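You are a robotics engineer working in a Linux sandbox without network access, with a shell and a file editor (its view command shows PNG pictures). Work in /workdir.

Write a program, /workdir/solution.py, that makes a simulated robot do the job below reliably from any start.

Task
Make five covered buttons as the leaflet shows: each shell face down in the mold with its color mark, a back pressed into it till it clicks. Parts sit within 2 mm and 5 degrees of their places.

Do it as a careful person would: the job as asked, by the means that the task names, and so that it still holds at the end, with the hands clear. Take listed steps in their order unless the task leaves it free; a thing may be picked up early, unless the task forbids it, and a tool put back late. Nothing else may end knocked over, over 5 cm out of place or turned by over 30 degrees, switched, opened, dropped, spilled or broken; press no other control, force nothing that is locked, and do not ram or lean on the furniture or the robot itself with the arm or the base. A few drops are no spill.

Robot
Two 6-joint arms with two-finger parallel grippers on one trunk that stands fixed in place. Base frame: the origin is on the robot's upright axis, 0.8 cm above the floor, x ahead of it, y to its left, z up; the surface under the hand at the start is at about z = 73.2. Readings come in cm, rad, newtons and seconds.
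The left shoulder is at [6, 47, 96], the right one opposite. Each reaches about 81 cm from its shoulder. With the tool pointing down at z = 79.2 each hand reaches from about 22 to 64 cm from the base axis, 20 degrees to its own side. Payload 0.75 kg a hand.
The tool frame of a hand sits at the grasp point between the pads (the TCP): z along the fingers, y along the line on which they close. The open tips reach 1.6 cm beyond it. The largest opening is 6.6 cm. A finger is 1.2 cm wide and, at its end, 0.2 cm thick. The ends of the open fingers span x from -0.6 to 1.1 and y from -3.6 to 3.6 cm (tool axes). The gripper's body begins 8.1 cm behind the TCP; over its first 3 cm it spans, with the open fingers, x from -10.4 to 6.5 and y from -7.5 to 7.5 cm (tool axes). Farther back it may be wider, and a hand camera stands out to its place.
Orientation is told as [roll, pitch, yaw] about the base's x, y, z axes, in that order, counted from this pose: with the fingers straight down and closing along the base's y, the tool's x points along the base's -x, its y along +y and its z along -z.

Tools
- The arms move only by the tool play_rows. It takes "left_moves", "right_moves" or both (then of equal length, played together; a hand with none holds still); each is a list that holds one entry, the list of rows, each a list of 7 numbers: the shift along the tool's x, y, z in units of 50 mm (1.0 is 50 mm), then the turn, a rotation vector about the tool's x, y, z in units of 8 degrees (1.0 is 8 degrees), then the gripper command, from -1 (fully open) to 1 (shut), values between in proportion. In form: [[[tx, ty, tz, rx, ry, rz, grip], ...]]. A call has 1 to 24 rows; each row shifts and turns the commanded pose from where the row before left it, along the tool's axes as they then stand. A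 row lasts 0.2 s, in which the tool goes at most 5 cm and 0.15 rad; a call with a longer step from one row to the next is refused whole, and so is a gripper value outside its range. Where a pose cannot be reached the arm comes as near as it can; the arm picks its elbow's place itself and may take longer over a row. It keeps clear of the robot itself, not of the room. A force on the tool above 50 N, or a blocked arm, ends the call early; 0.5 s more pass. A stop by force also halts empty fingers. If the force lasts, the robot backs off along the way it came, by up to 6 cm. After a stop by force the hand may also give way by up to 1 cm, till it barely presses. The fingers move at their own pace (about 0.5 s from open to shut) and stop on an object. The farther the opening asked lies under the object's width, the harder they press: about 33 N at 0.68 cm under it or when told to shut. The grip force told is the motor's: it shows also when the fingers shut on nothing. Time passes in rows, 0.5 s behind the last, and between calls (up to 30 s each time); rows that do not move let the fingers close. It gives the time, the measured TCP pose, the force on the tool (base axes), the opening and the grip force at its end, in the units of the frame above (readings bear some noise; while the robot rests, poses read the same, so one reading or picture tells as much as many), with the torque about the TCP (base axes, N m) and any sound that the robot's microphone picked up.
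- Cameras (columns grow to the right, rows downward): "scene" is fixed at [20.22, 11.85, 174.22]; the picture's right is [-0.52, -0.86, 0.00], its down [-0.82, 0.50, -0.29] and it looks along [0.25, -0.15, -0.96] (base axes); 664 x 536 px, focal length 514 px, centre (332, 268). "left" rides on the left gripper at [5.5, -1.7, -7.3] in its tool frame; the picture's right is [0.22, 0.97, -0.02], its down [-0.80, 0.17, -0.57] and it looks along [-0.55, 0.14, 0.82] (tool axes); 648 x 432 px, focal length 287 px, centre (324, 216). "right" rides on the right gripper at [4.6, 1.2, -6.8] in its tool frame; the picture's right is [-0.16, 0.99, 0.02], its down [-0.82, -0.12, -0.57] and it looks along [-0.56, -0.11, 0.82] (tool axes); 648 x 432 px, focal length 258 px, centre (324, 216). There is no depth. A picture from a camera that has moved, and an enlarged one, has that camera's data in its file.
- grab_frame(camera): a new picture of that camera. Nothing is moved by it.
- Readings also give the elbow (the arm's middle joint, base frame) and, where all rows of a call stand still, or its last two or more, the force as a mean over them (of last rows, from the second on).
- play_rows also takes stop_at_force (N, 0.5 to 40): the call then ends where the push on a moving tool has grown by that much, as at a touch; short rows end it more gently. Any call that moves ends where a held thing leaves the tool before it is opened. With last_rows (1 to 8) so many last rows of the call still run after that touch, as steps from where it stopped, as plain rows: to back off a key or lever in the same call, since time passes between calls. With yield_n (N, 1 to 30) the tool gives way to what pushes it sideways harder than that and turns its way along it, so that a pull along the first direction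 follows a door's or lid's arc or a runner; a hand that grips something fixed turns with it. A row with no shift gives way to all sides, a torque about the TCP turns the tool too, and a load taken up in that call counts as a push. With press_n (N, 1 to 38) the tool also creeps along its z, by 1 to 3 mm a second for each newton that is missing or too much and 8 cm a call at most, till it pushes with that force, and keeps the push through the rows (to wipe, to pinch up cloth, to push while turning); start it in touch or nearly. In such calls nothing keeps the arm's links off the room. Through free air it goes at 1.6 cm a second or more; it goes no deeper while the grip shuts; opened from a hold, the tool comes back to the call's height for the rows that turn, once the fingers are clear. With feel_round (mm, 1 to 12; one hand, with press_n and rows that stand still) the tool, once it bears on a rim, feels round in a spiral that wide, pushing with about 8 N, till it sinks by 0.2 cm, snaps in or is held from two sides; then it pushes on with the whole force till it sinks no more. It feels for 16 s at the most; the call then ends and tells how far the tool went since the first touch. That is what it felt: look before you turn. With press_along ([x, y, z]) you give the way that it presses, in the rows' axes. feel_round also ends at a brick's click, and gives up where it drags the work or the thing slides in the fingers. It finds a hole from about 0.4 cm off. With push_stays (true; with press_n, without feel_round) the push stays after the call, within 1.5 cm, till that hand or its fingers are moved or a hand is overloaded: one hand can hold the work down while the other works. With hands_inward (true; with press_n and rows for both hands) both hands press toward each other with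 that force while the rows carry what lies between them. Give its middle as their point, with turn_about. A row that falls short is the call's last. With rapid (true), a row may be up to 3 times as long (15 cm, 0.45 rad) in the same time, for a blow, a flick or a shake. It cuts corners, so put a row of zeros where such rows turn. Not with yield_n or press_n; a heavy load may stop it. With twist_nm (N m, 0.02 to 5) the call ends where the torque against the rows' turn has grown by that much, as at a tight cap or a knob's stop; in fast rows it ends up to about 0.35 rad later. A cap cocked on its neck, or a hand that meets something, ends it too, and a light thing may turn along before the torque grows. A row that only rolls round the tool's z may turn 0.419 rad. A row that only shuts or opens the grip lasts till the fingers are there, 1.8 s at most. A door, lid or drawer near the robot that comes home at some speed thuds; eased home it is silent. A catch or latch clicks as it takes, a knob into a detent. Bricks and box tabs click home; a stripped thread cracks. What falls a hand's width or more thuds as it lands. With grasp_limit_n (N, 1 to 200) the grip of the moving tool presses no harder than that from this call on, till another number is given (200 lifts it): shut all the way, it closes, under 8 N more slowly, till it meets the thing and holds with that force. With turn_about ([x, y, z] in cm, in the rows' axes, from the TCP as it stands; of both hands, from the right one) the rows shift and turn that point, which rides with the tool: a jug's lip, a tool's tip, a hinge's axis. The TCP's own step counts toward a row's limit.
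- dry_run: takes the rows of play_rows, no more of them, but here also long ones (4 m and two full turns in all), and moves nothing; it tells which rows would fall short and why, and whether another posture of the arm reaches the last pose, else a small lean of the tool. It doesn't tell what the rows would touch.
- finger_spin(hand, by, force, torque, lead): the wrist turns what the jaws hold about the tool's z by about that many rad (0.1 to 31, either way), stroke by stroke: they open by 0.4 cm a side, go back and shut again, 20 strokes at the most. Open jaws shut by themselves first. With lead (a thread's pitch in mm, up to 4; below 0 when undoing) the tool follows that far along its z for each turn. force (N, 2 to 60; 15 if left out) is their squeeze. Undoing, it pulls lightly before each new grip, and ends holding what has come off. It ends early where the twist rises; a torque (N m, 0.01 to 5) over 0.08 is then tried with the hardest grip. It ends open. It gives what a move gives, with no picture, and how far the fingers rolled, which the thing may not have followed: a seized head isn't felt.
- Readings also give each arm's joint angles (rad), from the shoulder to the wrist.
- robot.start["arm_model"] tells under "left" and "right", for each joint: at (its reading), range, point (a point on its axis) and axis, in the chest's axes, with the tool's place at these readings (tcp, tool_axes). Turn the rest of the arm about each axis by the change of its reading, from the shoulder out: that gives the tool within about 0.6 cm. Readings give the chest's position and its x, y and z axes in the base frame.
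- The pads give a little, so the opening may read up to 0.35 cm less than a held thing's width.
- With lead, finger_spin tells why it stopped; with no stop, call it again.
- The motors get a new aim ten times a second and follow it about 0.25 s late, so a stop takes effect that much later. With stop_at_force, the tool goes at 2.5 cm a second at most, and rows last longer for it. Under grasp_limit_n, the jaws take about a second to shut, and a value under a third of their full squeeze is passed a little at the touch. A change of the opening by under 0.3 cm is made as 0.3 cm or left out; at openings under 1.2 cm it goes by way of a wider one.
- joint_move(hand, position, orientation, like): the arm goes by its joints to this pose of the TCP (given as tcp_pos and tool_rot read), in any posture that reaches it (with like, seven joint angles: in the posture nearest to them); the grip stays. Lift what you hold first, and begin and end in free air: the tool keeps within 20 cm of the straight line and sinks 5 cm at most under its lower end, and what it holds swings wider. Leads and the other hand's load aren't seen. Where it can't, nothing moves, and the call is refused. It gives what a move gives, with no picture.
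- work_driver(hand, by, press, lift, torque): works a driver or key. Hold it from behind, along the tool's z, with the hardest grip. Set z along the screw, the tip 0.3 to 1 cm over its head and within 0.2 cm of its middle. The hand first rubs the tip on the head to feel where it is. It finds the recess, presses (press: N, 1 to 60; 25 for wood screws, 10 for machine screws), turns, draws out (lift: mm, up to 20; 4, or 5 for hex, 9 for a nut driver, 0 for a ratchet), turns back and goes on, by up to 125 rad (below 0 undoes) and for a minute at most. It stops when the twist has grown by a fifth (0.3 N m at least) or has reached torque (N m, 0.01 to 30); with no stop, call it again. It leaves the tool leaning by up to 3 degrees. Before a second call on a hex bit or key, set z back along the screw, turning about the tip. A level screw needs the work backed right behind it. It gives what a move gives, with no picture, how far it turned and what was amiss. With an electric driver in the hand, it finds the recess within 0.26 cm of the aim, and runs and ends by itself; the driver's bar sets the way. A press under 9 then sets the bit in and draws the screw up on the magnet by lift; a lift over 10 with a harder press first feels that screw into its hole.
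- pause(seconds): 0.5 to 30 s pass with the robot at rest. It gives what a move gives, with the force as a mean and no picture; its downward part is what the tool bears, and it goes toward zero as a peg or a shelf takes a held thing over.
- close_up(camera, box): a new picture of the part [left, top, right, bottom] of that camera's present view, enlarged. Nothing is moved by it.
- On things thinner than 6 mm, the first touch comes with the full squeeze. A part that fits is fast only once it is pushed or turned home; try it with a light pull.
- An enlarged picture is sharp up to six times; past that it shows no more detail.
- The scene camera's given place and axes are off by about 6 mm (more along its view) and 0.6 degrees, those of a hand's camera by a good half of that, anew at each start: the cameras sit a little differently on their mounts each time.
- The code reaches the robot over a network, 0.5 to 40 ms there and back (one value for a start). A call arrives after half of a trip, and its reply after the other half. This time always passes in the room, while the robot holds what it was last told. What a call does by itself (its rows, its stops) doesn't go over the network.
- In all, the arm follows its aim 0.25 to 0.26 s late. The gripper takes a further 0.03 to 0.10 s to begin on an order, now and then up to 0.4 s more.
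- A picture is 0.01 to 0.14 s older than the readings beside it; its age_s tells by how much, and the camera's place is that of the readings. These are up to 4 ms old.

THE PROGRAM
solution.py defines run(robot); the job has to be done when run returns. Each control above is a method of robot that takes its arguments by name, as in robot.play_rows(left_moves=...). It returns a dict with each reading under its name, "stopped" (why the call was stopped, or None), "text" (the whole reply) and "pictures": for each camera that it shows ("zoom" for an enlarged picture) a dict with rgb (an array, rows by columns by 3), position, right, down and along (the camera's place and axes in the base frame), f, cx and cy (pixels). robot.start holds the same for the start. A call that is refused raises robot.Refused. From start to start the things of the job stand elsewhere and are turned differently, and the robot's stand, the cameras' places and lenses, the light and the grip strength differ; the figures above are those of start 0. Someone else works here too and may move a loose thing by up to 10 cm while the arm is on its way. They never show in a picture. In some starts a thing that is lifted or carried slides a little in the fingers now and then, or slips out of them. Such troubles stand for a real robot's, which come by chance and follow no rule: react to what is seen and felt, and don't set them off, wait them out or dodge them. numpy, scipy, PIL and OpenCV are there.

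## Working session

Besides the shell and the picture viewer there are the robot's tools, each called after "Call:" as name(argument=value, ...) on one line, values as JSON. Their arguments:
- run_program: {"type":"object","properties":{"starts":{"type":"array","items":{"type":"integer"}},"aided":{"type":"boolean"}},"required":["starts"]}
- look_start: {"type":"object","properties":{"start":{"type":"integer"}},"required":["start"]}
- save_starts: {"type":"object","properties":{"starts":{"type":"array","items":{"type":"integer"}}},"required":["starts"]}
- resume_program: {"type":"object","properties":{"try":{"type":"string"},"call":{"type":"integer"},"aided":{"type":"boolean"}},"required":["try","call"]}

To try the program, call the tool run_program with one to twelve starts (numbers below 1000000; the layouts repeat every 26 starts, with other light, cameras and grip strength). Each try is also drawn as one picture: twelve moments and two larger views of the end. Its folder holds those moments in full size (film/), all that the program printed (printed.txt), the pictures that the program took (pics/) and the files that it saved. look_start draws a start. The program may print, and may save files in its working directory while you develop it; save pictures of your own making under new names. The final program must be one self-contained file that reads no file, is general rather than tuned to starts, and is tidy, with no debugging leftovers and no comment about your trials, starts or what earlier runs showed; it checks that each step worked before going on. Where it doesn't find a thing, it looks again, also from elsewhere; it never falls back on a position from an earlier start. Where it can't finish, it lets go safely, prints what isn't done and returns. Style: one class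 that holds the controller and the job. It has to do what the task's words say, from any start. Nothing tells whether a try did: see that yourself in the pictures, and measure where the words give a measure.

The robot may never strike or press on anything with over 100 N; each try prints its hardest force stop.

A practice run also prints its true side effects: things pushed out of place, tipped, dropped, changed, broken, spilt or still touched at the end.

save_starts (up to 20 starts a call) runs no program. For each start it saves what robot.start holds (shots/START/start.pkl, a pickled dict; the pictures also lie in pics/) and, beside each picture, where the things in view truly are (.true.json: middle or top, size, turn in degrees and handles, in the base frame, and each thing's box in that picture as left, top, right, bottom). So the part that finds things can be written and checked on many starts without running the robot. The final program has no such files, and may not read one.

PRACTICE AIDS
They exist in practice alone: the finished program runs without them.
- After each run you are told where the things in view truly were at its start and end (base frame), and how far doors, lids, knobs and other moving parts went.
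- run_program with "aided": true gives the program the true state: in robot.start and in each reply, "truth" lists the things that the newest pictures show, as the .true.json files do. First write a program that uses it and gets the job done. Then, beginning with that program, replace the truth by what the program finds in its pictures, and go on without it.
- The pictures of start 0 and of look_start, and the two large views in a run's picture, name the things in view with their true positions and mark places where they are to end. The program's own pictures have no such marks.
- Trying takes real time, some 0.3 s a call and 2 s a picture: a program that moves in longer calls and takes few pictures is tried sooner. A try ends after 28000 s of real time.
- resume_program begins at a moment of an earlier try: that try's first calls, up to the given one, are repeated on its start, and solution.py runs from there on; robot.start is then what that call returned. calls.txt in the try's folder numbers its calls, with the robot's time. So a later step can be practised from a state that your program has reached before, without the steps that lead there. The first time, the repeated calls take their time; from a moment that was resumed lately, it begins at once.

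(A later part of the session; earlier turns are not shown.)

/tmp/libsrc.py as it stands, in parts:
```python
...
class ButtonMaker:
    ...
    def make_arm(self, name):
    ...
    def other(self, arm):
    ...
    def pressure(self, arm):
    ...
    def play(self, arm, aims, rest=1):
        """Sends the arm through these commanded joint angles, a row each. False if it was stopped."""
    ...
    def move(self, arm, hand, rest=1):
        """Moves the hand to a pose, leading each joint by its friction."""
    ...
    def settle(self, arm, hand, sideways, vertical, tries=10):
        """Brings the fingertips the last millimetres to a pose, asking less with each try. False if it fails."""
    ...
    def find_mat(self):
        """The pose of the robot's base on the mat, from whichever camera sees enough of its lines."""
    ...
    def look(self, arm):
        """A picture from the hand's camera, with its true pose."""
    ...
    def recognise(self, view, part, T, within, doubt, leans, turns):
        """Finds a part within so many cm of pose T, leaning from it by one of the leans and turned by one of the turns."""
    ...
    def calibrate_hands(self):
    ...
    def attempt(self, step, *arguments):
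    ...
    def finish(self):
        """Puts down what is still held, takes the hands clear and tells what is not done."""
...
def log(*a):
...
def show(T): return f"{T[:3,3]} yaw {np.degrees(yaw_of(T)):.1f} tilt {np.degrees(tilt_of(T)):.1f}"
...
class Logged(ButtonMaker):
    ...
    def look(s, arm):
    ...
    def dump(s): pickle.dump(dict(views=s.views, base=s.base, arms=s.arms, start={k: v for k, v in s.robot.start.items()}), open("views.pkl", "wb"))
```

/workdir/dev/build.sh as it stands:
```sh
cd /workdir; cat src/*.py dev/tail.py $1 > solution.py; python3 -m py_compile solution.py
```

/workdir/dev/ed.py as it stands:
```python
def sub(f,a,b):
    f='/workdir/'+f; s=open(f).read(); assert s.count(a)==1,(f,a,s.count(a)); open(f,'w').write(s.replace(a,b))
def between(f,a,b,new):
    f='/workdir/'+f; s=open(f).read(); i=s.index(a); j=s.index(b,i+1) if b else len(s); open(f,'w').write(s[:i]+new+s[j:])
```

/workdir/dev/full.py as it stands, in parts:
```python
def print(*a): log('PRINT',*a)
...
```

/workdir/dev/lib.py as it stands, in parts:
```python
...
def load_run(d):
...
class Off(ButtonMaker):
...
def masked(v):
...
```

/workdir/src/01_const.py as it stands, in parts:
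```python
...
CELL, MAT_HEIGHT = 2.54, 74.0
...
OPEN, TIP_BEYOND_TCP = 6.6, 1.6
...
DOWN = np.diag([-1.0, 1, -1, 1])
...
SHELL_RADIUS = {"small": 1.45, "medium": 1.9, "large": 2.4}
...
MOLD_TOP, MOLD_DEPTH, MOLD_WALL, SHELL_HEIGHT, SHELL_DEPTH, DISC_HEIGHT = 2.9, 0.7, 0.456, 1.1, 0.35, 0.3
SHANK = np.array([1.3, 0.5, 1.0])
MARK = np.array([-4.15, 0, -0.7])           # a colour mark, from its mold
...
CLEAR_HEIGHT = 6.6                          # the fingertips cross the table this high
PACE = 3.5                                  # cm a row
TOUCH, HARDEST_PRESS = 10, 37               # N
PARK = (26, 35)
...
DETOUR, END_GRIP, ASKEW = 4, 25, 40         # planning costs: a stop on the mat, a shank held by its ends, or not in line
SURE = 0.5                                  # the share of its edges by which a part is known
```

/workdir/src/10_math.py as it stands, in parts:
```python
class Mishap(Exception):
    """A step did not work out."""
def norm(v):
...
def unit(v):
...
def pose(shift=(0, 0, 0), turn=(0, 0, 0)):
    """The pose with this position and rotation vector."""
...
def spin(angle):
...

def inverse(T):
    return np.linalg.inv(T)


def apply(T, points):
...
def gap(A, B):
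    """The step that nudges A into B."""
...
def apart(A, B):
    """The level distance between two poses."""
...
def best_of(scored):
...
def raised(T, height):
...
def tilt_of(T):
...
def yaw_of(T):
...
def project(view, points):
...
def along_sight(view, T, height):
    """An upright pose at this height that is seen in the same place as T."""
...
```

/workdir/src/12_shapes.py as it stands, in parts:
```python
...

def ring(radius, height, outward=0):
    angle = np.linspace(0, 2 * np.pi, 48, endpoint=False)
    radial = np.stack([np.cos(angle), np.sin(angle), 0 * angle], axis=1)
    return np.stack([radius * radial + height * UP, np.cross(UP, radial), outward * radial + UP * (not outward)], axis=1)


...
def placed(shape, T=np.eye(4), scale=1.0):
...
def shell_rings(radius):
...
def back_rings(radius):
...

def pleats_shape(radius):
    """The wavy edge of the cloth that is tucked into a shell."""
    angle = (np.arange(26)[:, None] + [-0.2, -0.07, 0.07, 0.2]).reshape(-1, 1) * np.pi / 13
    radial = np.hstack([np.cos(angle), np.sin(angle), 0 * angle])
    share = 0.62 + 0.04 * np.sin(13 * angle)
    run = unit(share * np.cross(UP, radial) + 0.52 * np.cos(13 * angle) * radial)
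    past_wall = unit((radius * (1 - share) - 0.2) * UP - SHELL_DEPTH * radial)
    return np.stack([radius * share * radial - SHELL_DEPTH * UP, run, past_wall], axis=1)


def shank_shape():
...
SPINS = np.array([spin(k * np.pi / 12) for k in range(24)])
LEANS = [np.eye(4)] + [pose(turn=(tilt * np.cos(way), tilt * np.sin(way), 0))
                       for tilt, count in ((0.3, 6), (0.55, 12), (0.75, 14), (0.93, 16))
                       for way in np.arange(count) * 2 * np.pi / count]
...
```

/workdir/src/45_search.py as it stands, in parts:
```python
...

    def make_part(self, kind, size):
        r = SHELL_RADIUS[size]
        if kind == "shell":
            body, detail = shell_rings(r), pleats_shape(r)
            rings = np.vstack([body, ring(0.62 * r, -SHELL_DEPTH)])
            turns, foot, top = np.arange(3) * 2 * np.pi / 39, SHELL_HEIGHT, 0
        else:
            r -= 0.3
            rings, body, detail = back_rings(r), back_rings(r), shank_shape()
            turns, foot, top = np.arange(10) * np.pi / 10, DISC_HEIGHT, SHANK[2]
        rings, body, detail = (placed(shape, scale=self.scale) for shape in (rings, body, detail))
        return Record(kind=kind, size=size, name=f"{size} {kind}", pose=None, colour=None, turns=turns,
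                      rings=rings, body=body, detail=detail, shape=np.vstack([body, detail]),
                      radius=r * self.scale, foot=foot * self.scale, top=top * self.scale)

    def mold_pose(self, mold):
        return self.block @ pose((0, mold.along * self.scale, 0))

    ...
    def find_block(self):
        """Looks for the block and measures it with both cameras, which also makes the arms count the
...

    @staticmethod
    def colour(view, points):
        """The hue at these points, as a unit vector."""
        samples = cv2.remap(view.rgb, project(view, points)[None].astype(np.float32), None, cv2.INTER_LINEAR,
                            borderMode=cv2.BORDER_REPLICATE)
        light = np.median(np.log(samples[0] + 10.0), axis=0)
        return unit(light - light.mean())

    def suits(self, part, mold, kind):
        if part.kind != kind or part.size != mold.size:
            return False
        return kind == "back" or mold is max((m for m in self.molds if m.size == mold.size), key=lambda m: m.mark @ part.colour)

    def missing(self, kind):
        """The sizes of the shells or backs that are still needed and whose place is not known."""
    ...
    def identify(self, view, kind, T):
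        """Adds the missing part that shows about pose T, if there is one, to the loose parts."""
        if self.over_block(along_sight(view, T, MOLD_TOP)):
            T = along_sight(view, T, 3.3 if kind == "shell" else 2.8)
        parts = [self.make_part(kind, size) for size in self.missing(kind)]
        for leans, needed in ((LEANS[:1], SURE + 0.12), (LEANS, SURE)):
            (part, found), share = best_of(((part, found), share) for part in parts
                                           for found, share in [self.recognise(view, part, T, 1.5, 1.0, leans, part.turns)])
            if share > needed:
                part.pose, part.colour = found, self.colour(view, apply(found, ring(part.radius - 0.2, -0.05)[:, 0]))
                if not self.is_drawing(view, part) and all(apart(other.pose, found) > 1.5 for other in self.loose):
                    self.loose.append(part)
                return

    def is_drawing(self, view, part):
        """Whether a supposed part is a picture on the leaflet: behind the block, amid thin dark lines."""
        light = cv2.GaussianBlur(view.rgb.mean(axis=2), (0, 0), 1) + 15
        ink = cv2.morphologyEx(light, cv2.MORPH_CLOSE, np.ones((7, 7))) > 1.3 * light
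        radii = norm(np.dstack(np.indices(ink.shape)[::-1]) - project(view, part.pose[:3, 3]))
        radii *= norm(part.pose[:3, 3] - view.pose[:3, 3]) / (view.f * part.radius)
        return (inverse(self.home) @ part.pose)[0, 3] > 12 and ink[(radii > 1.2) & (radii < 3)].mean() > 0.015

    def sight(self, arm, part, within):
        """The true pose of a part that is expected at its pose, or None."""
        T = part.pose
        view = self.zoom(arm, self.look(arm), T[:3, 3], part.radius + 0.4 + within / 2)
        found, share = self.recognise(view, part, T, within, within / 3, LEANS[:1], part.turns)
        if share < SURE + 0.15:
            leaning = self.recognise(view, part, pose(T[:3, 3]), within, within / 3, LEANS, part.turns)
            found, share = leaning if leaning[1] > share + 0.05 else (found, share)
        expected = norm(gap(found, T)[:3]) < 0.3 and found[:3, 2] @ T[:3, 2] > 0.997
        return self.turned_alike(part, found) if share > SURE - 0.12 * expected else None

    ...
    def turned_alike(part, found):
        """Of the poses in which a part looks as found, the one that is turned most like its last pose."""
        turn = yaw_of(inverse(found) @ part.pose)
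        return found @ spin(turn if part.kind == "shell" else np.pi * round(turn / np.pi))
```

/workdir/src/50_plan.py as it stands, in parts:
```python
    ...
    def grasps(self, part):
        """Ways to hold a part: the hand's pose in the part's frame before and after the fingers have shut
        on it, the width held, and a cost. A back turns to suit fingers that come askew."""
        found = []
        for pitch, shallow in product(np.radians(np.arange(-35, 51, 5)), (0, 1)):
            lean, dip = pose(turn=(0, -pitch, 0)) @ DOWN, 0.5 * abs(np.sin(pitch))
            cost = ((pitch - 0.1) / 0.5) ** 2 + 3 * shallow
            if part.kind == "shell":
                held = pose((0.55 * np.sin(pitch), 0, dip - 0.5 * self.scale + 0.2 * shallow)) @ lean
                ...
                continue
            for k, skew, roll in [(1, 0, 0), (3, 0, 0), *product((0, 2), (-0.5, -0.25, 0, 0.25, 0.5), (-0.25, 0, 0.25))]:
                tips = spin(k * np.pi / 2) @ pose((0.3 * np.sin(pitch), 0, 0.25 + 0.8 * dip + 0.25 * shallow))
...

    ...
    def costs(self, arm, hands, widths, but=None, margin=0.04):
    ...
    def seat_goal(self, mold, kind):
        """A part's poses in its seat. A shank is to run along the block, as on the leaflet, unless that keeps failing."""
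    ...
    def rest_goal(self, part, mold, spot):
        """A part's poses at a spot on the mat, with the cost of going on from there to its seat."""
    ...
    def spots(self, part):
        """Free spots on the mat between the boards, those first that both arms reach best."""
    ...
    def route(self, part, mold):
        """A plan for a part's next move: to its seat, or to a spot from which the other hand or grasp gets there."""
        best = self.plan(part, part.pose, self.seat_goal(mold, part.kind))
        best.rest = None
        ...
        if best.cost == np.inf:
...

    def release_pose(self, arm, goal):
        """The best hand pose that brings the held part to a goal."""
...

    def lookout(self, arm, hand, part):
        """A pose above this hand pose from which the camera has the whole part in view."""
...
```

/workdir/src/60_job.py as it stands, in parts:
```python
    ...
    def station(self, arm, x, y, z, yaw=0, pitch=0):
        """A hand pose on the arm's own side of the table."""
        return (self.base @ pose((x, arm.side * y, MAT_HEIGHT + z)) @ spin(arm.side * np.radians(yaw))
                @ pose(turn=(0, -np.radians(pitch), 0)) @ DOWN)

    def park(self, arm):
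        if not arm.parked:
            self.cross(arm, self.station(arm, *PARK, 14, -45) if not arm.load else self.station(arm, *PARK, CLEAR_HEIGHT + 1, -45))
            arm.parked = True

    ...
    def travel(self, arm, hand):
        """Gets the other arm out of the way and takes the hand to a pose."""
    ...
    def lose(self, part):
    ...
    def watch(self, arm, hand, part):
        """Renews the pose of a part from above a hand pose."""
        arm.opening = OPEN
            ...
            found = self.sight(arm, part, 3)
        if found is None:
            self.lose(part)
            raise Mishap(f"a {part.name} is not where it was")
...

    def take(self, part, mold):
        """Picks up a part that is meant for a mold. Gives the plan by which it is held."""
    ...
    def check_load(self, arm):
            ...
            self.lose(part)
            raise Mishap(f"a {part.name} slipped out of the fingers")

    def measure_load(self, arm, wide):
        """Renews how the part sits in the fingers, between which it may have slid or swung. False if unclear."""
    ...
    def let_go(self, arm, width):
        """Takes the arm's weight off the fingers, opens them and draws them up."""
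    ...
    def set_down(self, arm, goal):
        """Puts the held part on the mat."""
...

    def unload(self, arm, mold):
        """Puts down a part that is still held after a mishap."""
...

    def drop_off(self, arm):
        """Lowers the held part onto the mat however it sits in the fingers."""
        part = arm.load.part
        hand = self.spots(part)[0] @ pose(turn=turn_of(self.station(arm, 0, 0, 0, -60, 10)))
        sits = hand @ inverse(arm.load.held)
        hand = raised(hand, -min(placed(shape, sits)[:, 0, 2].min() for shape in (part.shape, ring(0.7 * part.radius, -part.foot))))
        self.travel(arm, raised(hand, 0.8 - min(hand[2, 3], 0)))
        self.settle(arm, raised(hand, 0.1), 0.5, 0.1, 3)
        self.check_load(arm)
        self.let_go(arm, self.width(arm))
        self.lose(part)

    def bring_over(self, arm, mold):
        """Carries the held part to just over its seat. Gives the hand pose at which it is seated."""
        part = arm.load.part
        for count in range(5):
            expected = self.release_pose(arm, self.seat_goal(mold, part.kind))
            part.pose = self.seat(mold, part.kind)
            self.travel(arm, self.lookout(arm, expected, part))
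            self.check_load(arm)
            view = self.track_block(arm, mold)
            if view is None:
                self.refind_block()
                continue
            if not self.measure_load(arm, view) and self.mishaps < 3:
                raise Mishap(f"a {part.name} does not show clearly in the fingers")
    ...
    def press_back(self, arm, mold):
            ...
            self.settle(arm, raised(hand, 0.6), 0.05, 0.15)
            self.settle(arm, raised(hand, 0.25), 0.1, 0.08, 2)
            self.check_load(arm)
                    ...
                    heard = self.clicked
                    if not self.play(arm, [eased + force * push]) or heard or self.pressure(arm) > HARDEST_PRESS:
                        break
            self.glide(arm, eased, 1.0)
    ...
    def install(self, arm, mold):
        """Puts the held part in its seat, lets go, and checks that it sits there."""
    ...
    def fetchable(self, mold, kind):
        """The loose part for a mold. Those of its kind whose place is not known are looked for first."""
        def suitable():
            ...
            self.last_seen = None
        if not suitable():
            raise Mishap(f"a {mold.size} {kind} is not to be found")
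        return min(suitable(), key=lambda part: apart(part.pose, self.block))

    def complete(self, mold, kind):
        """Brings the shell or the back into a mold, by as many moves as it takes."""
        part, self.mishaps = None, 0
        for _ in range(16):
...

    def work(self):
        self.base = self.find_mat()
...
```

```bash
cd /workdir && cp -r src src_before_flip && cd dev && python3 - <<'E'
from ed import *
sub('src/01_const.py','''SHANK = np.array''','''DOME_FOOT = 0.62                            # the height of an overturned shell's outline
SHANK = np.array''')
sub('src/01_const.py','''TOUCH, HARDEST''','''PATIENCE = 600                              # seconds for one part
TOUCH, HARDEST''')
sub('src/12_shapes.py','''def ring(radius, height, outward=0):
    angle = np.linspace(0, 2 * np.pi, 48, endpoint=False)''','''def ring(radius, height, outward=0, count=48):
    angle = np.linspace(0, 2 * np.pi, count, endpoint=False)''')
sub('src/12_shapes.py','''def pleats_shape''','''def underside_rings(radius):
    return np.vstack([ring(radius - 0.085, 0), ring(radius, -0.085), ring(radius, -0.25, 1)])


def pleats_shape''')
between('src/45_search.py','    def make_part','    def mold_pose','''    def make_part(self, kind, size, overturned=False):
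        """The model of a shell or a back. That of an overturned one has its z axis out of the plain face."""
        r = SHELL_RADIUS[size] - 0.3 * (kind == "back")
        if overturned:
            rings = body = detail = ring(r, 0, count=96) if kind == "shell" else underside_rings(r)
            turns, foot, top = [0], DOME_FOOT if kind == "shell" else DISC_HEIGHT, 0
        elif kind == "shell":
            body, detail = shell_rings(r), pleats_shape(r)
            rings = np.vstack([body, ring(0.62 * r, -SHELL_DEPTH)])
            turns, foot, top = np.arange(3) * 2 * np.pi / 39, SHELL_HEIGHT, 0
        else:
            rings, body, detail = back_rings(r), back_rings(r), shank_shape()
            turns, foot, top = np.arange(10) * np.pi / 10, DISC_HEIGHT, SHANK[2]
        rings, body, detail = (placed(shape, scale=self.scale) for shape in (rings, body, detail))
        return Record(kind=kind, size=size, name=f"{size} {kind}", pose=None, colour=None, turns=turns,
                      overturned=overturned, by_rim=overturned or kind == "shell",
                      rings=rings, body=body, detail=detail, shape=np.vstack([body, detail]),
                      radius=r * self.scale, foot=foot * self.scale, top=top * self.scale)

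''')
between('src/45_search.py','''    @staticmethod
    def colour''','    def suits','''    @staticmethod
    def shades(view, points):
        """The logarithms of the red, green and blue at these points."""
        pixels = project(view, points)[None].astype(np.float32)
        return np.log(cv2.remap(view.rgb, pixels, None, cv2.INTER_LINEAR, borderMode=cv2.BORDER_REPLICATE)[0] + 10.0)

    def colour(self, view, points):
        """The hue at these points, as a unit vector."""
        shade = np.median(self.shades(view, points), axis=0)
        return unit(shade - shade.mean())

''')
between('src/45_search.py','''        parts = [self.make_part(kind, size) for size in self.missing(kind)]''','    def is_drawing','''        ways = [(False, LEANS[:1], SURE + 0.12), (False, LEANS, SURE)]
        if self.disturbed:
            ways.append((True, LEANS if kind == "back" else LEANS[:1], SURE + 0.1))
        for overturned, leans, needed in ways:
            fits = []
            for size in self.missing(kind):
                part = self.make_part(kind, size, overturned)
                part.pose, share = self.recognise(view, part, T, 1.5, 1.0, leans, part.turns)
                fits.append((part, share))
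            part, share = best_of(fits)
            if share > needed:
                part.colour = self.colour(view, apply(part.pose, ring(part.radius - 0.2, -0.05)[:, 0]))
                real = not self.is_drawing(view, part) and (not overturned or self.has_plain_face(view, part))
                if real and all(apart(other.pose, part.pose) > 1.5 for other in self.loose):
                    self.loose.append(part)
                return

    def has_plain_face(self, view, part):
        """Whether a supposed overturned part shows plain cloth of a wanted colour, or bare metal aslant."""
        face = np.vstack([ring(share * part.radius, 0)[:, 0] for share in (0.2, 0.4, 0.7)])
        shades = self.shades(view, apply(part.pose, face))
        if part.kind == "back":
            return shades.std(axis=0).max() < 0.06 and np.ptp(shades.mean(axis=0)) < 0.3 and tilt_of(part.pose) > 0.35
        wanted = [mold.mark for mold in self.molds if mold.size == part.size and not mold.shell]
        return shades.std(axis=0).max() < 0.15 and any(mark @ part.colour > 0.8 for mark in wanted)

''')
sub('src/45_search.py','.mean() > 0.015','.mean() > 0.007')
sub('src/45_search.py','''        expected = norm(gap(found, T)[:3])''','''        if part.overturned and part.kind == "shell" and found[2, 3] < 2 * part.foot:
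            found = along_sight(view, found, part.foot)
        expected = norm(gap(found, T)[:3])''')
sub('src/45_search.py','spin(turn if part.kind == "shell" else','spin(turn if part.by_rim else')
between('src/50_plan.py','''        for pitch, shallow in product''','''            for k, skew, roll''','''        for pitch, shallow in product(np.radians(np.arange(-90, 91, 5)), (0, 1)):
            lean, dip = leaning(pitch), 0.5 * abs(np.sin(pitch))
            if part.overturned:     # the farther the hand can then swing the other way, the better
                cost = 60 * max(1.3 - abs(pitch - 0.1), 0) + 60 * shallow
            elif -0.65 < pitch < 0.9:
                cost = ((pitch - 0.1) / 0.5) ** 2 + 3 * shallow + 20 * max(pitch - 0.62, 0) * part.by_rim
            else:
                continue
            if part.by_rim:
                held = pose((0.55 * np.sin(pitch), 0, dip - 0.5 * self.scale + 0.2 * shallow)) @ lean
                found += [(turn @ held, turn @ held, 2 * part.radius, cost) for turn in SPINS]
                continue
''')
sub('src/10_math.py','''def inverse(T):''','''def leaning(pitch):
    """A hand that points down, and ahead by this angle."""
    return pose(turn=(0, -pitch, 0)) @ DOWN


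def inverse(T):''')
between('src/50_plan.py','''        best = self.plan(part, part.pose, self.seat_goal''','''    def release_pose''','''        in_place = Record(poses=part.pose[None], costs=np.zeros(1), margin=0.04)
        best = self.plan(part, part.pose, in_place if part.overturned else self.seat_goal(mold, part.kind))
        best.rest = None
        for spot in self.spots(part):
            if not part.overturned and best.cost > (ASKEW if best.rest else 2 * DETOUR):
                rest = self.rest_goal(part, mold, spot)
                plan = self.plan(part, part.pose, rest)
                plan.cost, plan.rest = plan.cost + DETOUR, rest
                best = min(best, plan, key=lambda way: way.cost)
        if best.cost == np.inf:
            self.lose(part)
            raise Mishap(f"a {part.name} seems to lie out of reach")
        return best

''')
between('src/60_job.py','''        return (self.base @ pose((x, arm.side''','    def park','''        place = self.base @ pose((x, arm.side * y, MAT_HEIGHT + z))
        return place @ spin(arm.side * np.radians(yaw)) @ leaning(np.radians(pitch))

''')
sub('src/60_job.py','''self.station(arm, *PARK, 14, -45) if not arm.load else self.station(arm, *PARK, CLEAR_HEIGHT + 1, -45))''','''self.station(arm, *PARK, CLEAR_HEIGHT + 1 if arm.load else 14, -45))''')
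between('src/60_job.py','''        """Renews the pose of a part from above''','''        if found is None:
            self.lose''','''        """Renews the pose of a part, from above a hand pose or else face on."""
        arm.opening, found = OPEN, None
        if not part.overturned:
            self.travel(arm, self.lookout(arm, hand, part))
            found = self.sight(arm, part, 1.5)
        if found is None and self.face(arm, part.pose @ spin(self.random.uniform(-1, 1) - yaw_of(part.pose)), 18):
            found = self.sight(arm, part, 3)
''')
between('src/60_job.py','    def unload','    def bring_over','''    def drop_off(self, arm):
        """Lets go of the held part just above the mat, as nearly right side up as the hand can turn it."""
        load, part = arm.load, arm.load.part
        self.check_load(arm)
        if part.overturned:
            self.travel(arm, self.station(arm, 28, 15, CLEAR_HEIGHT, -45))
        else:
            self.measure_load(arm, self.look(arm))
        hull = apply(inverse(load.held), np.vstack([ring(part.radius, z)[:, 0] for z in (0, -part.foot)]))
        leans = [leaning(pitch) for pitch in np.radians(np.arange(-60, 66, 3))]
        leans = [raised(lean, max(0.1 - apply(lean, hull)[:, 2].min(), 0.7)) for lean in leans]
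        hands = np.reshape([spot @ turn @ lean for spot, turn, lean in product(self.spots(part), SPINS, leans)], (-1, 4, 4))
        upright = (hands @ inverse(load.held))[:, 2, 2] * (-1 if part.overturned else 1)
        cost = self.costs(arm, hands, load.width, part) - 100 * upright
        if not np.isfinite(cost).any():
            raise Mishap(f"there is no room to put a {part.name} down")
        hand = hands[cost.argmin()]
        self.travel(arm, raised(hand, 1.2))
        self.look(arm)
        self.settle(arm, hand, 0.5, 0.1, 4)
        self.check_load(arm)
        self.let_go(arm, load.width)
        self.lose(part)

''')
sub('src/60_job.py','raised(hand, 0.25), 0.1, 0.08, 2)','raised(hand, 0.22), 0.1, 0.07, 3)')
sub('src/60_job.py','''                    if not self.play(arm, [eased + force * push]) or heard or self.pressure(arm) > HARDEST_PRESS:
''','''                    stopped = not self.play(arm, [eased + force * push])
                    if stopped or heard or self.pressure(arm) > HARDEST_PRESS or apart(hand, self.hand(arm)) > 0.45:
''')
sub('src/60_job.py','''        if not suitable():
            raise''','''        if not suitable():
            self.disturbed = True
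            raise''')
between('src/60_job.py','''        part, self.mishaps = None, 0''','    def work','''        part, self.mishaps, began = None, 0, self.reading["t"]
        while not getattr(mold, kind):
            if self.mishaps > 15 or self.reading["t"] > began + PATIENCE:
                raise Mishap(f"a {mold.size} {kind} does not get to its seat")
            try:
                for arm in self.arms:
                    if arm.load:
                        self.drop_off(arm)
                if not any(other is part for other in self.loose):
                    part = self.fetchable(mold, kind)
                plan = self.take(part, mold)
                if part.overturned:
                    self.drop_off(plan.arm)
                elif plan.rest:
                    self.set_down(plan.arm, plan.rest)
                else:
                    self.install(plan.arm, mold)
            except (Mishap, self.robot.Refused) as mishap:
                self.mishaps += 1
                print("Trying again:", mishap)

''')
E
cat > t_over2.py <<'E'
from lib import *
for d in sys.argv[1:]:
    D,V=load_run(d); marks=[]
    for l in open(d+'/log.txt'):
        if 'colour' in l and len(marks)<6: marks.append(np.array(l.split('[')[1].split(']')[0].split(),float))
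    done=[]; cnt=0
    for n,v in V.items():
        if not getattr(v,'rec',None) or v.rec[0][4]!=1.0 or max(r[6][1] for r in v.rec)>SURE: continue
        kind,_,T,*_,sc=v.rec[0]
        if any(k==kind and norm(e-v.pose[:3,3])<3 and apart(T,t)<1 for k,e,t in done): continue
        done.append((kind,v.pose[:3,3],T)); masked(v); b=Off(sc); cnt+=1
        true=[t for t in v.truth if 'button '+kind in t['name'] and t['tilt']>60 and norm(apply(D['base'],t['centre'])[:2]-T[:2,3])<3]
        for size in SHELL_RADIUS:
            b.molds=[Record(size=s,mark=m,shell=None) for s,m in zip(('large','medium','small','small','medium'),marks)] if marks[0][0]>.7 else [Record(size=s,mark=m,shell=None) for s,m in zip(('small','medium','large','large','medium','small'),marks)]
            p=b.make_part(kind,size,True); p.pose,s=b.recognise(v,p,T,1.5,1.0,LEANS if kind=='back' else LEANS[:1],p.turns)
            if s>.6:
                p.colour=b.colour(v,apply(p.pose,ring(p.radius-.2,-.05)[:,0])); ok=b.has_plain_face(v,p)
                if ok or true: print(d[-2:],n,p.name,show(p.pose),f'{s:.2f}',ok,'TRUE' if true else 'false',f'{max(m.mark@p.colour for m in b.molds if m.size==size):.2f}')
        v.rgb=v.slopes=v.fields=v.hidden=None
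    print(d,cnt)
E
(python3 t_over2.py ../runs/031_start27 ../runs/031_start49 > /tmp/a.txt 2>&1 &  python3 t_over2.py ../runs/031_start39 ../runs/031_start50 > /tmp/b.txt 2>&1; wait); cat /tmp/a.txt /tmp/b.txt | tr -s ' '
```

```text
27 98 small shell [29.44 2.12 0.65] yaw 0.0 tilt 1.0 0.80 True TRUE 0.96
27 107 small shell [29.44 2. 0.75] yaw -0.0 tilt 3.5 0.76 True TRUE 0.97
27 118 small shell [29.56 1.64 0.07] yaw -0.1 tilt 3.9 0.70 True TRUE 0.97
27 231 small shell [ 45.37 -27.99 3.67] yaw -0.0 tilt 1.3 0.98 True false 1.00
27 2320 small back [34.88 9.68 1.15] yaw -5.1 tilt 47.7 0.77 True TRUE 0.90
27 2341 small back [34.84 9.76 1.22] yaw -6.1 tilt 49.1 0.77 True TRUE 0.98
27 2451 small back [34.79 9.79 1.23] yaw -6.1 tilt 48.2 0.76 True TRUE 1.00
27 2463 small back [31.77 25.99 1.06] yaw 11.2 tilt 47.3 0.77 True TRUE 1.00
27 2764 small back [31.77 25.98 1.08] yaw 10.2 tilt 46.6 0.73 True TRUE 0.91
../runs/031_start27 303
49 134 small back [34.02 -6.14 1.13] yaw -5.2 tilt 47.3 0.78 True TRUE 0.92
49 142 small back [34.03 -6.13 1.12] yaw -5.9 tilt 47.6 0.74 True TRUE 0.50
../runs/031_start49 51
39 58 small shell [47.9 6.22 3.65] yaw -0.0 tilt 0.1 0.94 True false 0.87
39 84 small shell [54.46 9.2 0.62] yaw -0.0 tilt 2.2 0.64 True TRUE 0.97
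39 87 small shell [48.13 6.38 3.66] yaw 0.0 tilt 0.5 0.98 True false 0.82
39 98 medium shell [48.22 1.45 3.44] yaw -0.0 tilt 0.2 0.96 True false 0.93
39 110 small shell [54.35 9.53 1.05] yaw -0.0 tilt 0.7 0.61 True TRUE 0.95
39 118 small shell [54.35 9.16 0.73] yaw -0.0 tilt 2.6 0.69 True TRUE 0.96
39 124 small shell [47.68 6.12 3.66] yaw -0.0 tilt 0.3 0.83 True false 0.98
39 156 small shell [54.32 9.19 0.8 ] yaw -0.0 tilt 0.7 0.63 True TRUE 0.96
39 166 small shell [ 38.5 -23.25 2.77] yaw 0.0 tilt 0.3 0.92 True false 0.86
39 172 medium shell [ 52.62 -40.69 1.52] yaw 0.1 tilt 4.7 0.67 True false 0.97
39 195 small shell [ 52.52 -39.81 3.62] yaw 0.0 tilt 0.8 0.94 True false 0.87
39 219 small shell [47.8 6.77 3.68] yaw 0.0 tilt 0.3 0.86 True false 0.93
39 243 small shell [54.28 9.87 1.98] yaw 0.0 tilt 2.1 0.67 True TRUE 0.97
39 1664 small shell [ 38.57 -23.31 2.1 ] yaw -0.0 tilt 0.2 0.93 True false 0.87
39 1668 small shell [ 47.69 -16.11 3.59] yaw 0.0 tilt 1.4 0.91 True false 0.99
39 1678 small shell [54.65 9.47 0.44] yaw -0.0 tilt 0.9 0.64 True TRUE 0.99
39 1698 small shell [ 48.16 -16.7 3.52] yaw -0.0 tilt 0.1 0.78 True false 0.96
39 1764 small shell [ 51.63 -37.77 3.38] yaw 0.0 tilt 0.3 0.83 True false 0.82
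39 1765 small shell [ 38.75 -23.07 2.37] yaw -0.0 tilt 0.9 0.85 True false 0.81
39 1766 small shell [ 47.78 -16.15 3.54] yaw -0.0 tilt 0.3 0.88 True false 0.85
../runs/031_start39 215
50 387 medium shell [31.03 -0.76 0.97] yaw -0.1 tilt 5.1 0.87 True TRUE 1.00
50 397 medium shell [31.21 -0.66 0.72] yaw 0.0 tilt 1.7 0.90 True TRUE 1.00
50 422 medium shell [31.25 -0.87 0.76] yaw 0.0 tilt 3.8 0.78 True TRUE 1.00
50 429 medium shell [31.19 -0.87 0.75] yaw -0.1 tilt 4.9 0.72 True TRUE 1.00
50 452 medium shell [32.27 -2.74 2.35] yaw -0.0 tilt 2.7 0.61 True TRUE 1.00
../runs/031_start50 110
```

```bash
cd /workdir/dev && python3 - <<'E'
from ed import *
between('src/45_search.py','''        if part.kind == "back":
            return shades.std''','    def is_drawing','''        mottle, tinted = shades.std(axis=0).max(), np.ptp(shades.mean(axis=0)) > 0.25
        if part.kind == "back":
            return mottle < 0.06 and not tinted and tilt_of(part.pose) > 0.35
        wanted = [mold.mark for mold in self.molds if mold.size == part.size and not mold.shell]
        return mottle < 0.15 and tinted and any(mark @ part.colour > 0.85 for mark in wanted)

''')
s=open('t_over2.py').read()
s=s.replace("        kind,_,T,","        if n not in (98,107,231,2320,2341,2463,2764,134,142,58,84,87,110,118,124,156,166,172,195,219,1664,1668,1698,1764,1765,1766,387): continue\n        kind,_,T,")
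s=s.replace("'TRUE' if true else 'false',","'TRUE' if true else 'false',f'{np.ptp(b.shades(v,apply(p.pose,ring(.5*p.radius,0)[:,0])).mean(0)):.2f}',").replace("if ok or true:","if ok or true or s>.9:").replace("show(p.pose),","")
open('/tmp/t3.py','w').write("import sys; sys.path.insert(0,'.')\n"+s)
E
python3 /tmp/t3.py ../runs/031_* | tr '\n' ';'
cat > flip.py <<'E'
class Flip(Full):
    def capsize(b,mold,kind):
        part=b.fetchable(mold,kind); part.overturned=True; rim=part.by_rim; part.by_rim=True
        if kind=='back':
            part.overturned=False; part.by_rim=False
        w=b.watch
        def watch(arm,hand,p):
            o=p.overturned; p.overturned=False; w(arm,hand,p); p.overturned=o
        b.watch=watch
        if kind=='back':
            g=b.grasps
            def grasps(p):
                be,af,wi,co=g(p); return be,af,wi,co+100*(af[:,2,0]>-.6)
            b.grasps=grasps; r=b.route
            def route(p,m):
                pl=b.plan(p,p.pose,Record(poses=p.pose[None],costs=np.zeros(1),margin=.04)); pl.rest=None; return pl
            b.route=route
        plan=b.take(part,mold); del b.watch
        if kind=='back': del b.grasps,b.route
        part.overturned=True; b.drop_off(plan.arm)
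    def drop_off(b,arm):
        log('PRINT dropoff',b.robot.n,arm.load.part.overturned); super().drop_off(arm)
    def let_go(b,arm,w):
        if arm.load: log('PRINT letgo',b.robot.n,f'{np.degrees(tilt_of(arm.load.part.pose)):.0f}')
        super().let_go(arm,w)
def run(robot):
    b=Flip(robot)
    try:
        b.base=b.find_mat(); b.arms=[b.make_arm('left'),b.make_arm('right')]; b.calibrate_hands(); b.find_block()
        for i in (0,3,2):
            for kind in ('shell','back'):
                m=b.molds[i]
                if kind=='back' and not m.shell: continue
                b.attempt(b.capsize,m,kind); b.attempt(b.complete,m,kind)
        b.finish()
    except Exception: log(traceback.format_exc())
    log('END',[(bool(m.shell),bool(m.back)) for m in b.molds]); b.dump()
E
cd .. && sh dev/build.sh "dev/full.py dev/flip.py" && echo ok
```

```text
27 98 small shell 0.80 True TRUE 0.30 0.96;27 107 small shell 0.76 True TRUE 0.30 0.97;27 110 small shell 0.94 False false 0.06 1.00;27 118 small shell 0.70 True TRUE 0.30 0.97;27 195 small shell 1.00 False false 0.06 1.00;27 231 small shell 0.98 False false 0.06 1.00;27 387 small shell 1.00 False false 0.04 1.00;27 1765 small shell 0.97 False false 0.04 0.99;27 2320 small back 0.77 True TRUE 0.14 0.90;27 2341 small back 0.77 True TRUE 0.07 0.98;27 2463 small back 0.77 True TRUE 0.17 1.00;27 2764 small back 0.73 True TRUE 0.08 0.91;../runs/031_start27 19;39 58 small shell 0.94 False false 0.05 0.87;39 58 medium shell 0.99 False false 0.05 0.96;39 84 small shell 0.64 True TRUE 0.32 0.97;39 87 small shell 0.98 False false 0.05 0.82;39 87 medium shell 0.99 False false 0.05 0.98;39 98 medium shell 0.96 False false 0.05 0.93;39 98 large shell 0.99 False false 0.05 -0.84;39 110 small shell 0.61 True TRUE 0.30 0.95;39 118 small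 shell 0.69 True TRUE 0.31 0.96;39 124 medium shell 0.99 False false 0.05 0.98;39 156 small shell 0.63 True TRUE 0.30 0.96;39 166 small shell 0.92 False false 0.04 0.86;39 195 small shell 0.94 False false 0.05 0.87;39 219 medium shell 0.99 False false 0.04 0.96;39 1664 small shell 0.93 False false 0.05 0.87;39 1668 small shell 0.91 False false 0.02 0.99;39 1668 medium shell 0.99 False false 0.02 0.40;39 1766 medium shell 0.99 False false 0.02 0.47;../runs/031_start39 20;49 134 small back 0.78 True TRUE 0.14 0.92;49 142 small back 0.74 True TRUE 0.06 0.50;../runs/031_start49 6;50 387 medium shell 0.87 True TRUE 1.00 1.00;../runs/031_start50 5;ok
```

```bash
cd /workdir && sed -i 's/np.ptp(shades.mean(axis=0)) > 0.25/np.ptp(shades.mean(axis=0)) > 0.22/' src/45_search.py && python3 - <<'E'
s=open('/workdir/dev/flip.py').read()
s=s.replace("        part.overturned=True; b.drop_off(plan.arm)\n","""        arm=plan.arm; b.travel(arm,b.station(arm,28,15,9,-45))
        hands=np.array([raised(sp@t@leaning(p),h) for sp in b.spots(part) for t in SPINS for p in np.radians(np.arange(-80,81,4)) for h in (3,4.5,6,7.5)])
        cost=b.costs(arm,hands,arm.load.width,part)+100*np.maximum((hands@inverse(arm.load.held))[:,2,2],-.6)+3*hands[:,2,3]
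        b.travel(arm,raised(hands[cost.argmin()],3)); b.move(arm,hands[cost.argmin()]); b.check_load(arm); b.let_go(arm,arm.load.width+2); b.lose(part)
""")
open('/workdir/dev/flip.py','w').write(s)
E
sh dev/build.sh "dev/full.py dev/flip.py" && echo ok
```

```text
ok
```

Call:
run_program(starts=[37,38], aided=true)

```text
start 37: the program ran to its end; ended at 1585 s after 821 calls; force stops 0; side effects: none; picture: runs/032_start37/film.png
truly, at the start (base frame, cm): mold block middle [45.5, 0.9, 76.5], turned -85.0 degrees; button shell middle [49.1, 29.5, 77.3], turned 40.0 degrees; button shell middle [41.6, 21.1, 77.3], turned -85.0 degrees; button shell middle [57.3, 25.5, 77.3], turned -85.0 degrees; button shell middle [40.9, 28.8, 77.3], turned -85.0 degrees; button shell middle [49.7, 21.8, 77.3], turned -85.0 degrees; small button back middle [40.4, -33.6, 75.6], turned 76.0 degrees; medium button back middle [47.9, -33.1, 76.6], turned 145.0 degrees; large button back middle [55.2, -32.1, 76.6], turned 128.0 degrees; medium button back middle [41.7, -17.8, 76.6], turned -116.0 degrees; small button back middle [63.8, -29.1, 76.6], turned -110.0 degrees; shell board middle [48.8, 27.7, 75.8], turned -85.0 degrees; backs board middle [53.2, -25.1, 75.4], turned -85.0 degrees
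truly, at the end (base frame, cm): mold block middle [45.6, 0.9, 76.5], turned -85.0 degrees; button shell middle [45.4, 12.6, 77.8], turned -131.0 degrees; button shell middle [41.6, 21.1, 77.3], turned -85.0 degrees; button shell middle [46.4, 0.9, 77.8], turned 34.0 degrees; button shell middle [46.9, -5.6, 77.8], turned -98.0 degrees; button shell middle [49.7, 21.8, 77.3], turned -85.0 degrees; small button back middle [40.4, -33.6, 75.6], turned 76.0 degrees; medium button back middle [47.9, -33.0, 76.6], turned 145.0 degrees; large button back middle [26.3, -0.6, 75.6], turned 107.0 degrees; medium button back middle [21.8, 4.3, 75.6], turned -113.0 degrees; small button back middle [29.2, 4.0, 75.6], turned -127.0 degrees; shell board middle [48.8, 27.7, 75.8], turned -85.0 degrees; folded yellow t-shirt middle [45.0, 56.5, 78.1], turned -84.0 degrees; backs board middle [53.2, -25.1, 75.4], turned -85.0 degrees; folded yellow t-shirt middle [45.9, 57.0, 75.9], turned -87.0 degrees

start 38: the program ran to its end; ended at 1921 s after 1092 calls; force stops 0; side effects: none; picture: runs/032_start38/film.png
truly, at the start (base frame, cm): mold block middle [49.1, 4.9, 75.1], turned -93.0 degrees; button shell middle [56.6, 32.8, 75.9], turned -93.0 degrees; button shell middle [47.9, 25.1, 75.9], turned -93.0 degrees; button shell middle [64.1, 27.5, 75.9], turned -93.0 degrees; button shell middle [48.4, 33.3, 75.9], turned -93.0 degrees; button shell middle [56.1, 24.7, 75.9], turned -93.0 degrees; small button back middle [46.9, -33.2, 75.4], turned -2.0 degrees; medium button back middle [42.2, -23.2, 75.4], turned 30.0 degrees; large button back middle [62.1, -24.0, 75.4], turned -115.0 degrees; medium button back middle [40.9, -27.7, 75.4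], turned 87.0 degrees; small button back middle [53.7, -31.5, 75.4], turned 49.0 degrees; backs board middle [53.3, -25.5, 74.3], turned -100.0 degrees
truly, at the end (base frame, cm): mold block middle [49.1, 4.9, 75.1], turned -93.0 degrees; button shell middle [31.4, 8.1, 74.3], turned -130.0 degrees; button shell middle [47.9, 25.1, 75.9], turned -93.0 degrees; button shell middle [49.8, 4.8, 76.4], turned 28.0 degrees; button shell middle [49.5, -1.0, 76.4], turned -176.0 degrees; button shell middle [56.1, 24.7, 75.9], turned -93.0 degrees; small button back middle [46.9, -33.2, 75.4], turned -2.0 degrees; medium button back middle [49.5, -1.0, 77.1], turned -92.0 degrees; large button back middle [20.3, 2.7, 74.4], turned 151.0 degrees; medium button back middle [40.9, -27.7, 75.4], turned 87.0 degrees; small button back middle [53.7, -31.5, 75.4], turned 49.0 degrees; backs board middle [53.3, -25.5, 74.3], turned -100.0 degrees; shell board middle [56.1, 31.0, 74.6], turned -93.0 degrees; folded yellow t-shirt middle [56.2, 60.1, 76.9], turned -92.0 degrees; folded yellow t-shirt middle [57.3, 60.4, 74.8], turned -95.0 degrees
```

```bash
cd /workdir && cat > dev/s.sh <<'E'
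cd /workdir; python3 dev/sum.py "$@" | python3 -c "
import sys,re
s=sys.stdin.read()
s=re.sub(r'\(True, True\),? ?','T',s); s=re.sub(r'(scan (\? )*){3,}',lambda m:'scan*%d '%m[0].count('scan'),s)
s=re.sub(r'\[the \w+ arm did not get there: x\] ','',s); s=re.sub(r'\[Not done[^]]*\] ?','',s); s=s.replace('slipped out of the fingers','slipped'); s=re.sub(r'\[an? (small|medium|large) (back|shell) ','[',s)
s=re.sub(r'((?:scan\S* )?\[[^]]*\] )\1+',r'\1... ',s); print(s)"
E
sh dev/s.sh runs/032_*
```

```text
== runs/032_start37 scan l24p60 ? [letgo 56 128] 
 59 11.2s scan l2p5 [letgo 84 0] scan [letgo 116 108] 
 119 11.2b scan scan l1p-70 !! call 142 None ["left hand out of reach, approached as far as the arm can: row 1 (r [the fingers missed a small back] l2p-70 !! call 157 None ["left hand out of reach, approached as far as the arm can: row 1 (r [the fingers missed a small back] l2p-70 !! call 172 None ["left hand out of reach, approached as far as the arm can: row 1 (r [the fingers missed a small back] l2p-70 !! call 186 None ["left hand out of reach, approached as far as the arm can: row 2 (r [the fingers missed a small back] l2p-70 !! call 201 None ["left hand out of reach, approached as far as the arm can: row 1 (r [the fingers missed a small back] l2p-70 !! call 216 None ["left hand out of reach, approached as far as the arm can: row 1 (r [the fingers missed a small back] l2p-70 !! call 232 None ["left hand out of reach, approached as far as the arm can: row 1 (r [the fingers missed a small back] l2p-70 !! call 247 None ["left hand out of reach, approached as far as the arm can: row 1 (r [the fingers missed a small back] l2p-70 !! call 262 None ["left hand out of reach, approached as far as the arm can: row 1 (r [the fingers missed a small back] l2p-70 !! call 277 None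 ["left hand out of reach, approached as far as the arm can: row 1 (r [the fingers missed a small back] l2p-70 !! call 293 None ["left hand out of reach, approached as far as the arm can: row 1 (r [the fingers missed a small back] l2p-70 !! call 308 None ["left hand out of reach, approached as far as the arm can: row 1 (r [the fingers missed a small back] l2p-70 !! call 323 None ["left hand out of reach, approached as far as the arm can: row 1 (r [the fingers missed a small back] l2p-70 !! call 338 None ["left hand out of reach, approached as far as the arm can: row 1 (r [the fingers missed a small back] l2p-70 !! call 353 None ["left hand out of reach, approached as far as the arm can: row 1 (r [the fingers missed a small back] l2p-70 !! call 369 None ["left hand out of reach, approached as far as the arm can: row 1 (r [the fingers missed a small back] [Giving up: a small back does not get to its seat] l24p60 ? [letgo 391 128] 
 394 -6.2s scan r2p10 [letgo 423 0] [letgo 448 113] 
 451 -6.2b scan*5 r2p5 !! call 487 None ["right hand out of reach, approached as far as the arm can: row 12  [the right arm did not get there: out of reach] r2p5 !! call 489 None ["right hand out of reach, approached as far as the arm can: row 1 ( [the right arm did not get there: out of reach] r2p5 !! call 491 None ["right hand out of reach, approached as far as the arm can: row 1 ( [the right arm did not get there: out of reach] r2p5 !! call 493 None ["right hand out of reach, approached as far as the arm can: row 1 ( [the right arm did not get there: out of reach] r2p5 !! call 494 None ["right hand out of reach, approached as far as the arm can: row 1 ( [the right arm did not get there: out of reach] r2p5 !! call 496 None ["right hand out of reach, approached as far as the arm can: row 1 ( [the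 right arm did not get there: out of reach] r2p5 !! call 498 None ["right hand out of reach, approached as far as the arm can: row 1 ( [the right arm did not get there: out of reach] r2p5 !! call 499 None ["right hand out of reach, approached as far as the arm can: row 1 ( [the right arm did not get there: out of reach] r2p5 !! call 500 None ["right hand out of reach, approached as far as the arm can: row 1 ( [the right arm did not get there: out of reach] r2p5 !! call 502 None ["right hand out of reach, approached as far as the arm can: row 1 ( [the right arm did not get there: out of reach] r2p5 !! call 503 None ["right hand out of reach, approached as far as the arm can: row 1 ( [the right arm did not get there: out of reach] r2p5 !! call 504 None ["right hand out of reach, approached as far as the arm can: row 1 ( [the right arm did not get there: out of reach] r2p5 !! call 505 None ["right hand out of reach, approached as far as the arm can: row 1 ( [the right arm did not get there: out of reach] r2p5 !! call 506 None ["right hand out of reach, approached as far as the arm can: row 1 ( [the right arm did not get there: out of reach] r2p5 !! call 507 None ["right hand out of reach, approached as far as the arm can: row 1 ( [the right arm did not get there: out of reach] r2p5 !! call 508 None ["right hand out of reach, approached as far as the arm can: row 1 ( [the right arm did not get there: out of reach] [Giving up: a medium back does not get to its seat] l25p60 ? [letgo 526 127] 
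 529 0.0s scan l2p15 [letgo 554 0] [letgo 579 107] 
 582 0.0b scan*4 [seems to lie out of reach] scan scan [seems to lie out of reach] scan*17 [is not to be found] ... [Giving up: a large back does not get to its seat] 
 END [(True, False), (False, False), (True, False), (True, False), (False, False)]
== runs/032_start38 scan l26p-45 [letgo 54 125] 
 57 11.2s scan scan [seems to lie out of reach] scan scan [seems to lie out of reach] scan scan [seems to lie out of reach] scan*17 [is not to be found] scan*12 [seems to lie out of reach] scan*17 [is not to be found] scan*6 [seems to lie out of reach] [Giving up: a small shell does not get to its seat] scan scan l25p-45 [letgo 571 125] 
 574 -6.2s scan l33p-40 [dropoff 591 True] [letgo 599 91] scan r2p20 [letgo 630 0] scan [letgo 667 108] 
 670 -6.2b scan l4p30 [letgo 706 0] l26p-45 [letgo 731 125] 
 734 0.0s scan r34p-40 [dropoff 749 True] [letgo 758 93] scan l2p15 [letgo 792 0] [letgo 816 108] 
 819 0.0b scan*17 [is not to be found] scan*10 [seems to lie out of reach] scan*17 [is not to be found] [Giving up: a large back does not get to its seat] 
 END [(False, False), (False, False), (True, False), T(False, False)]
```

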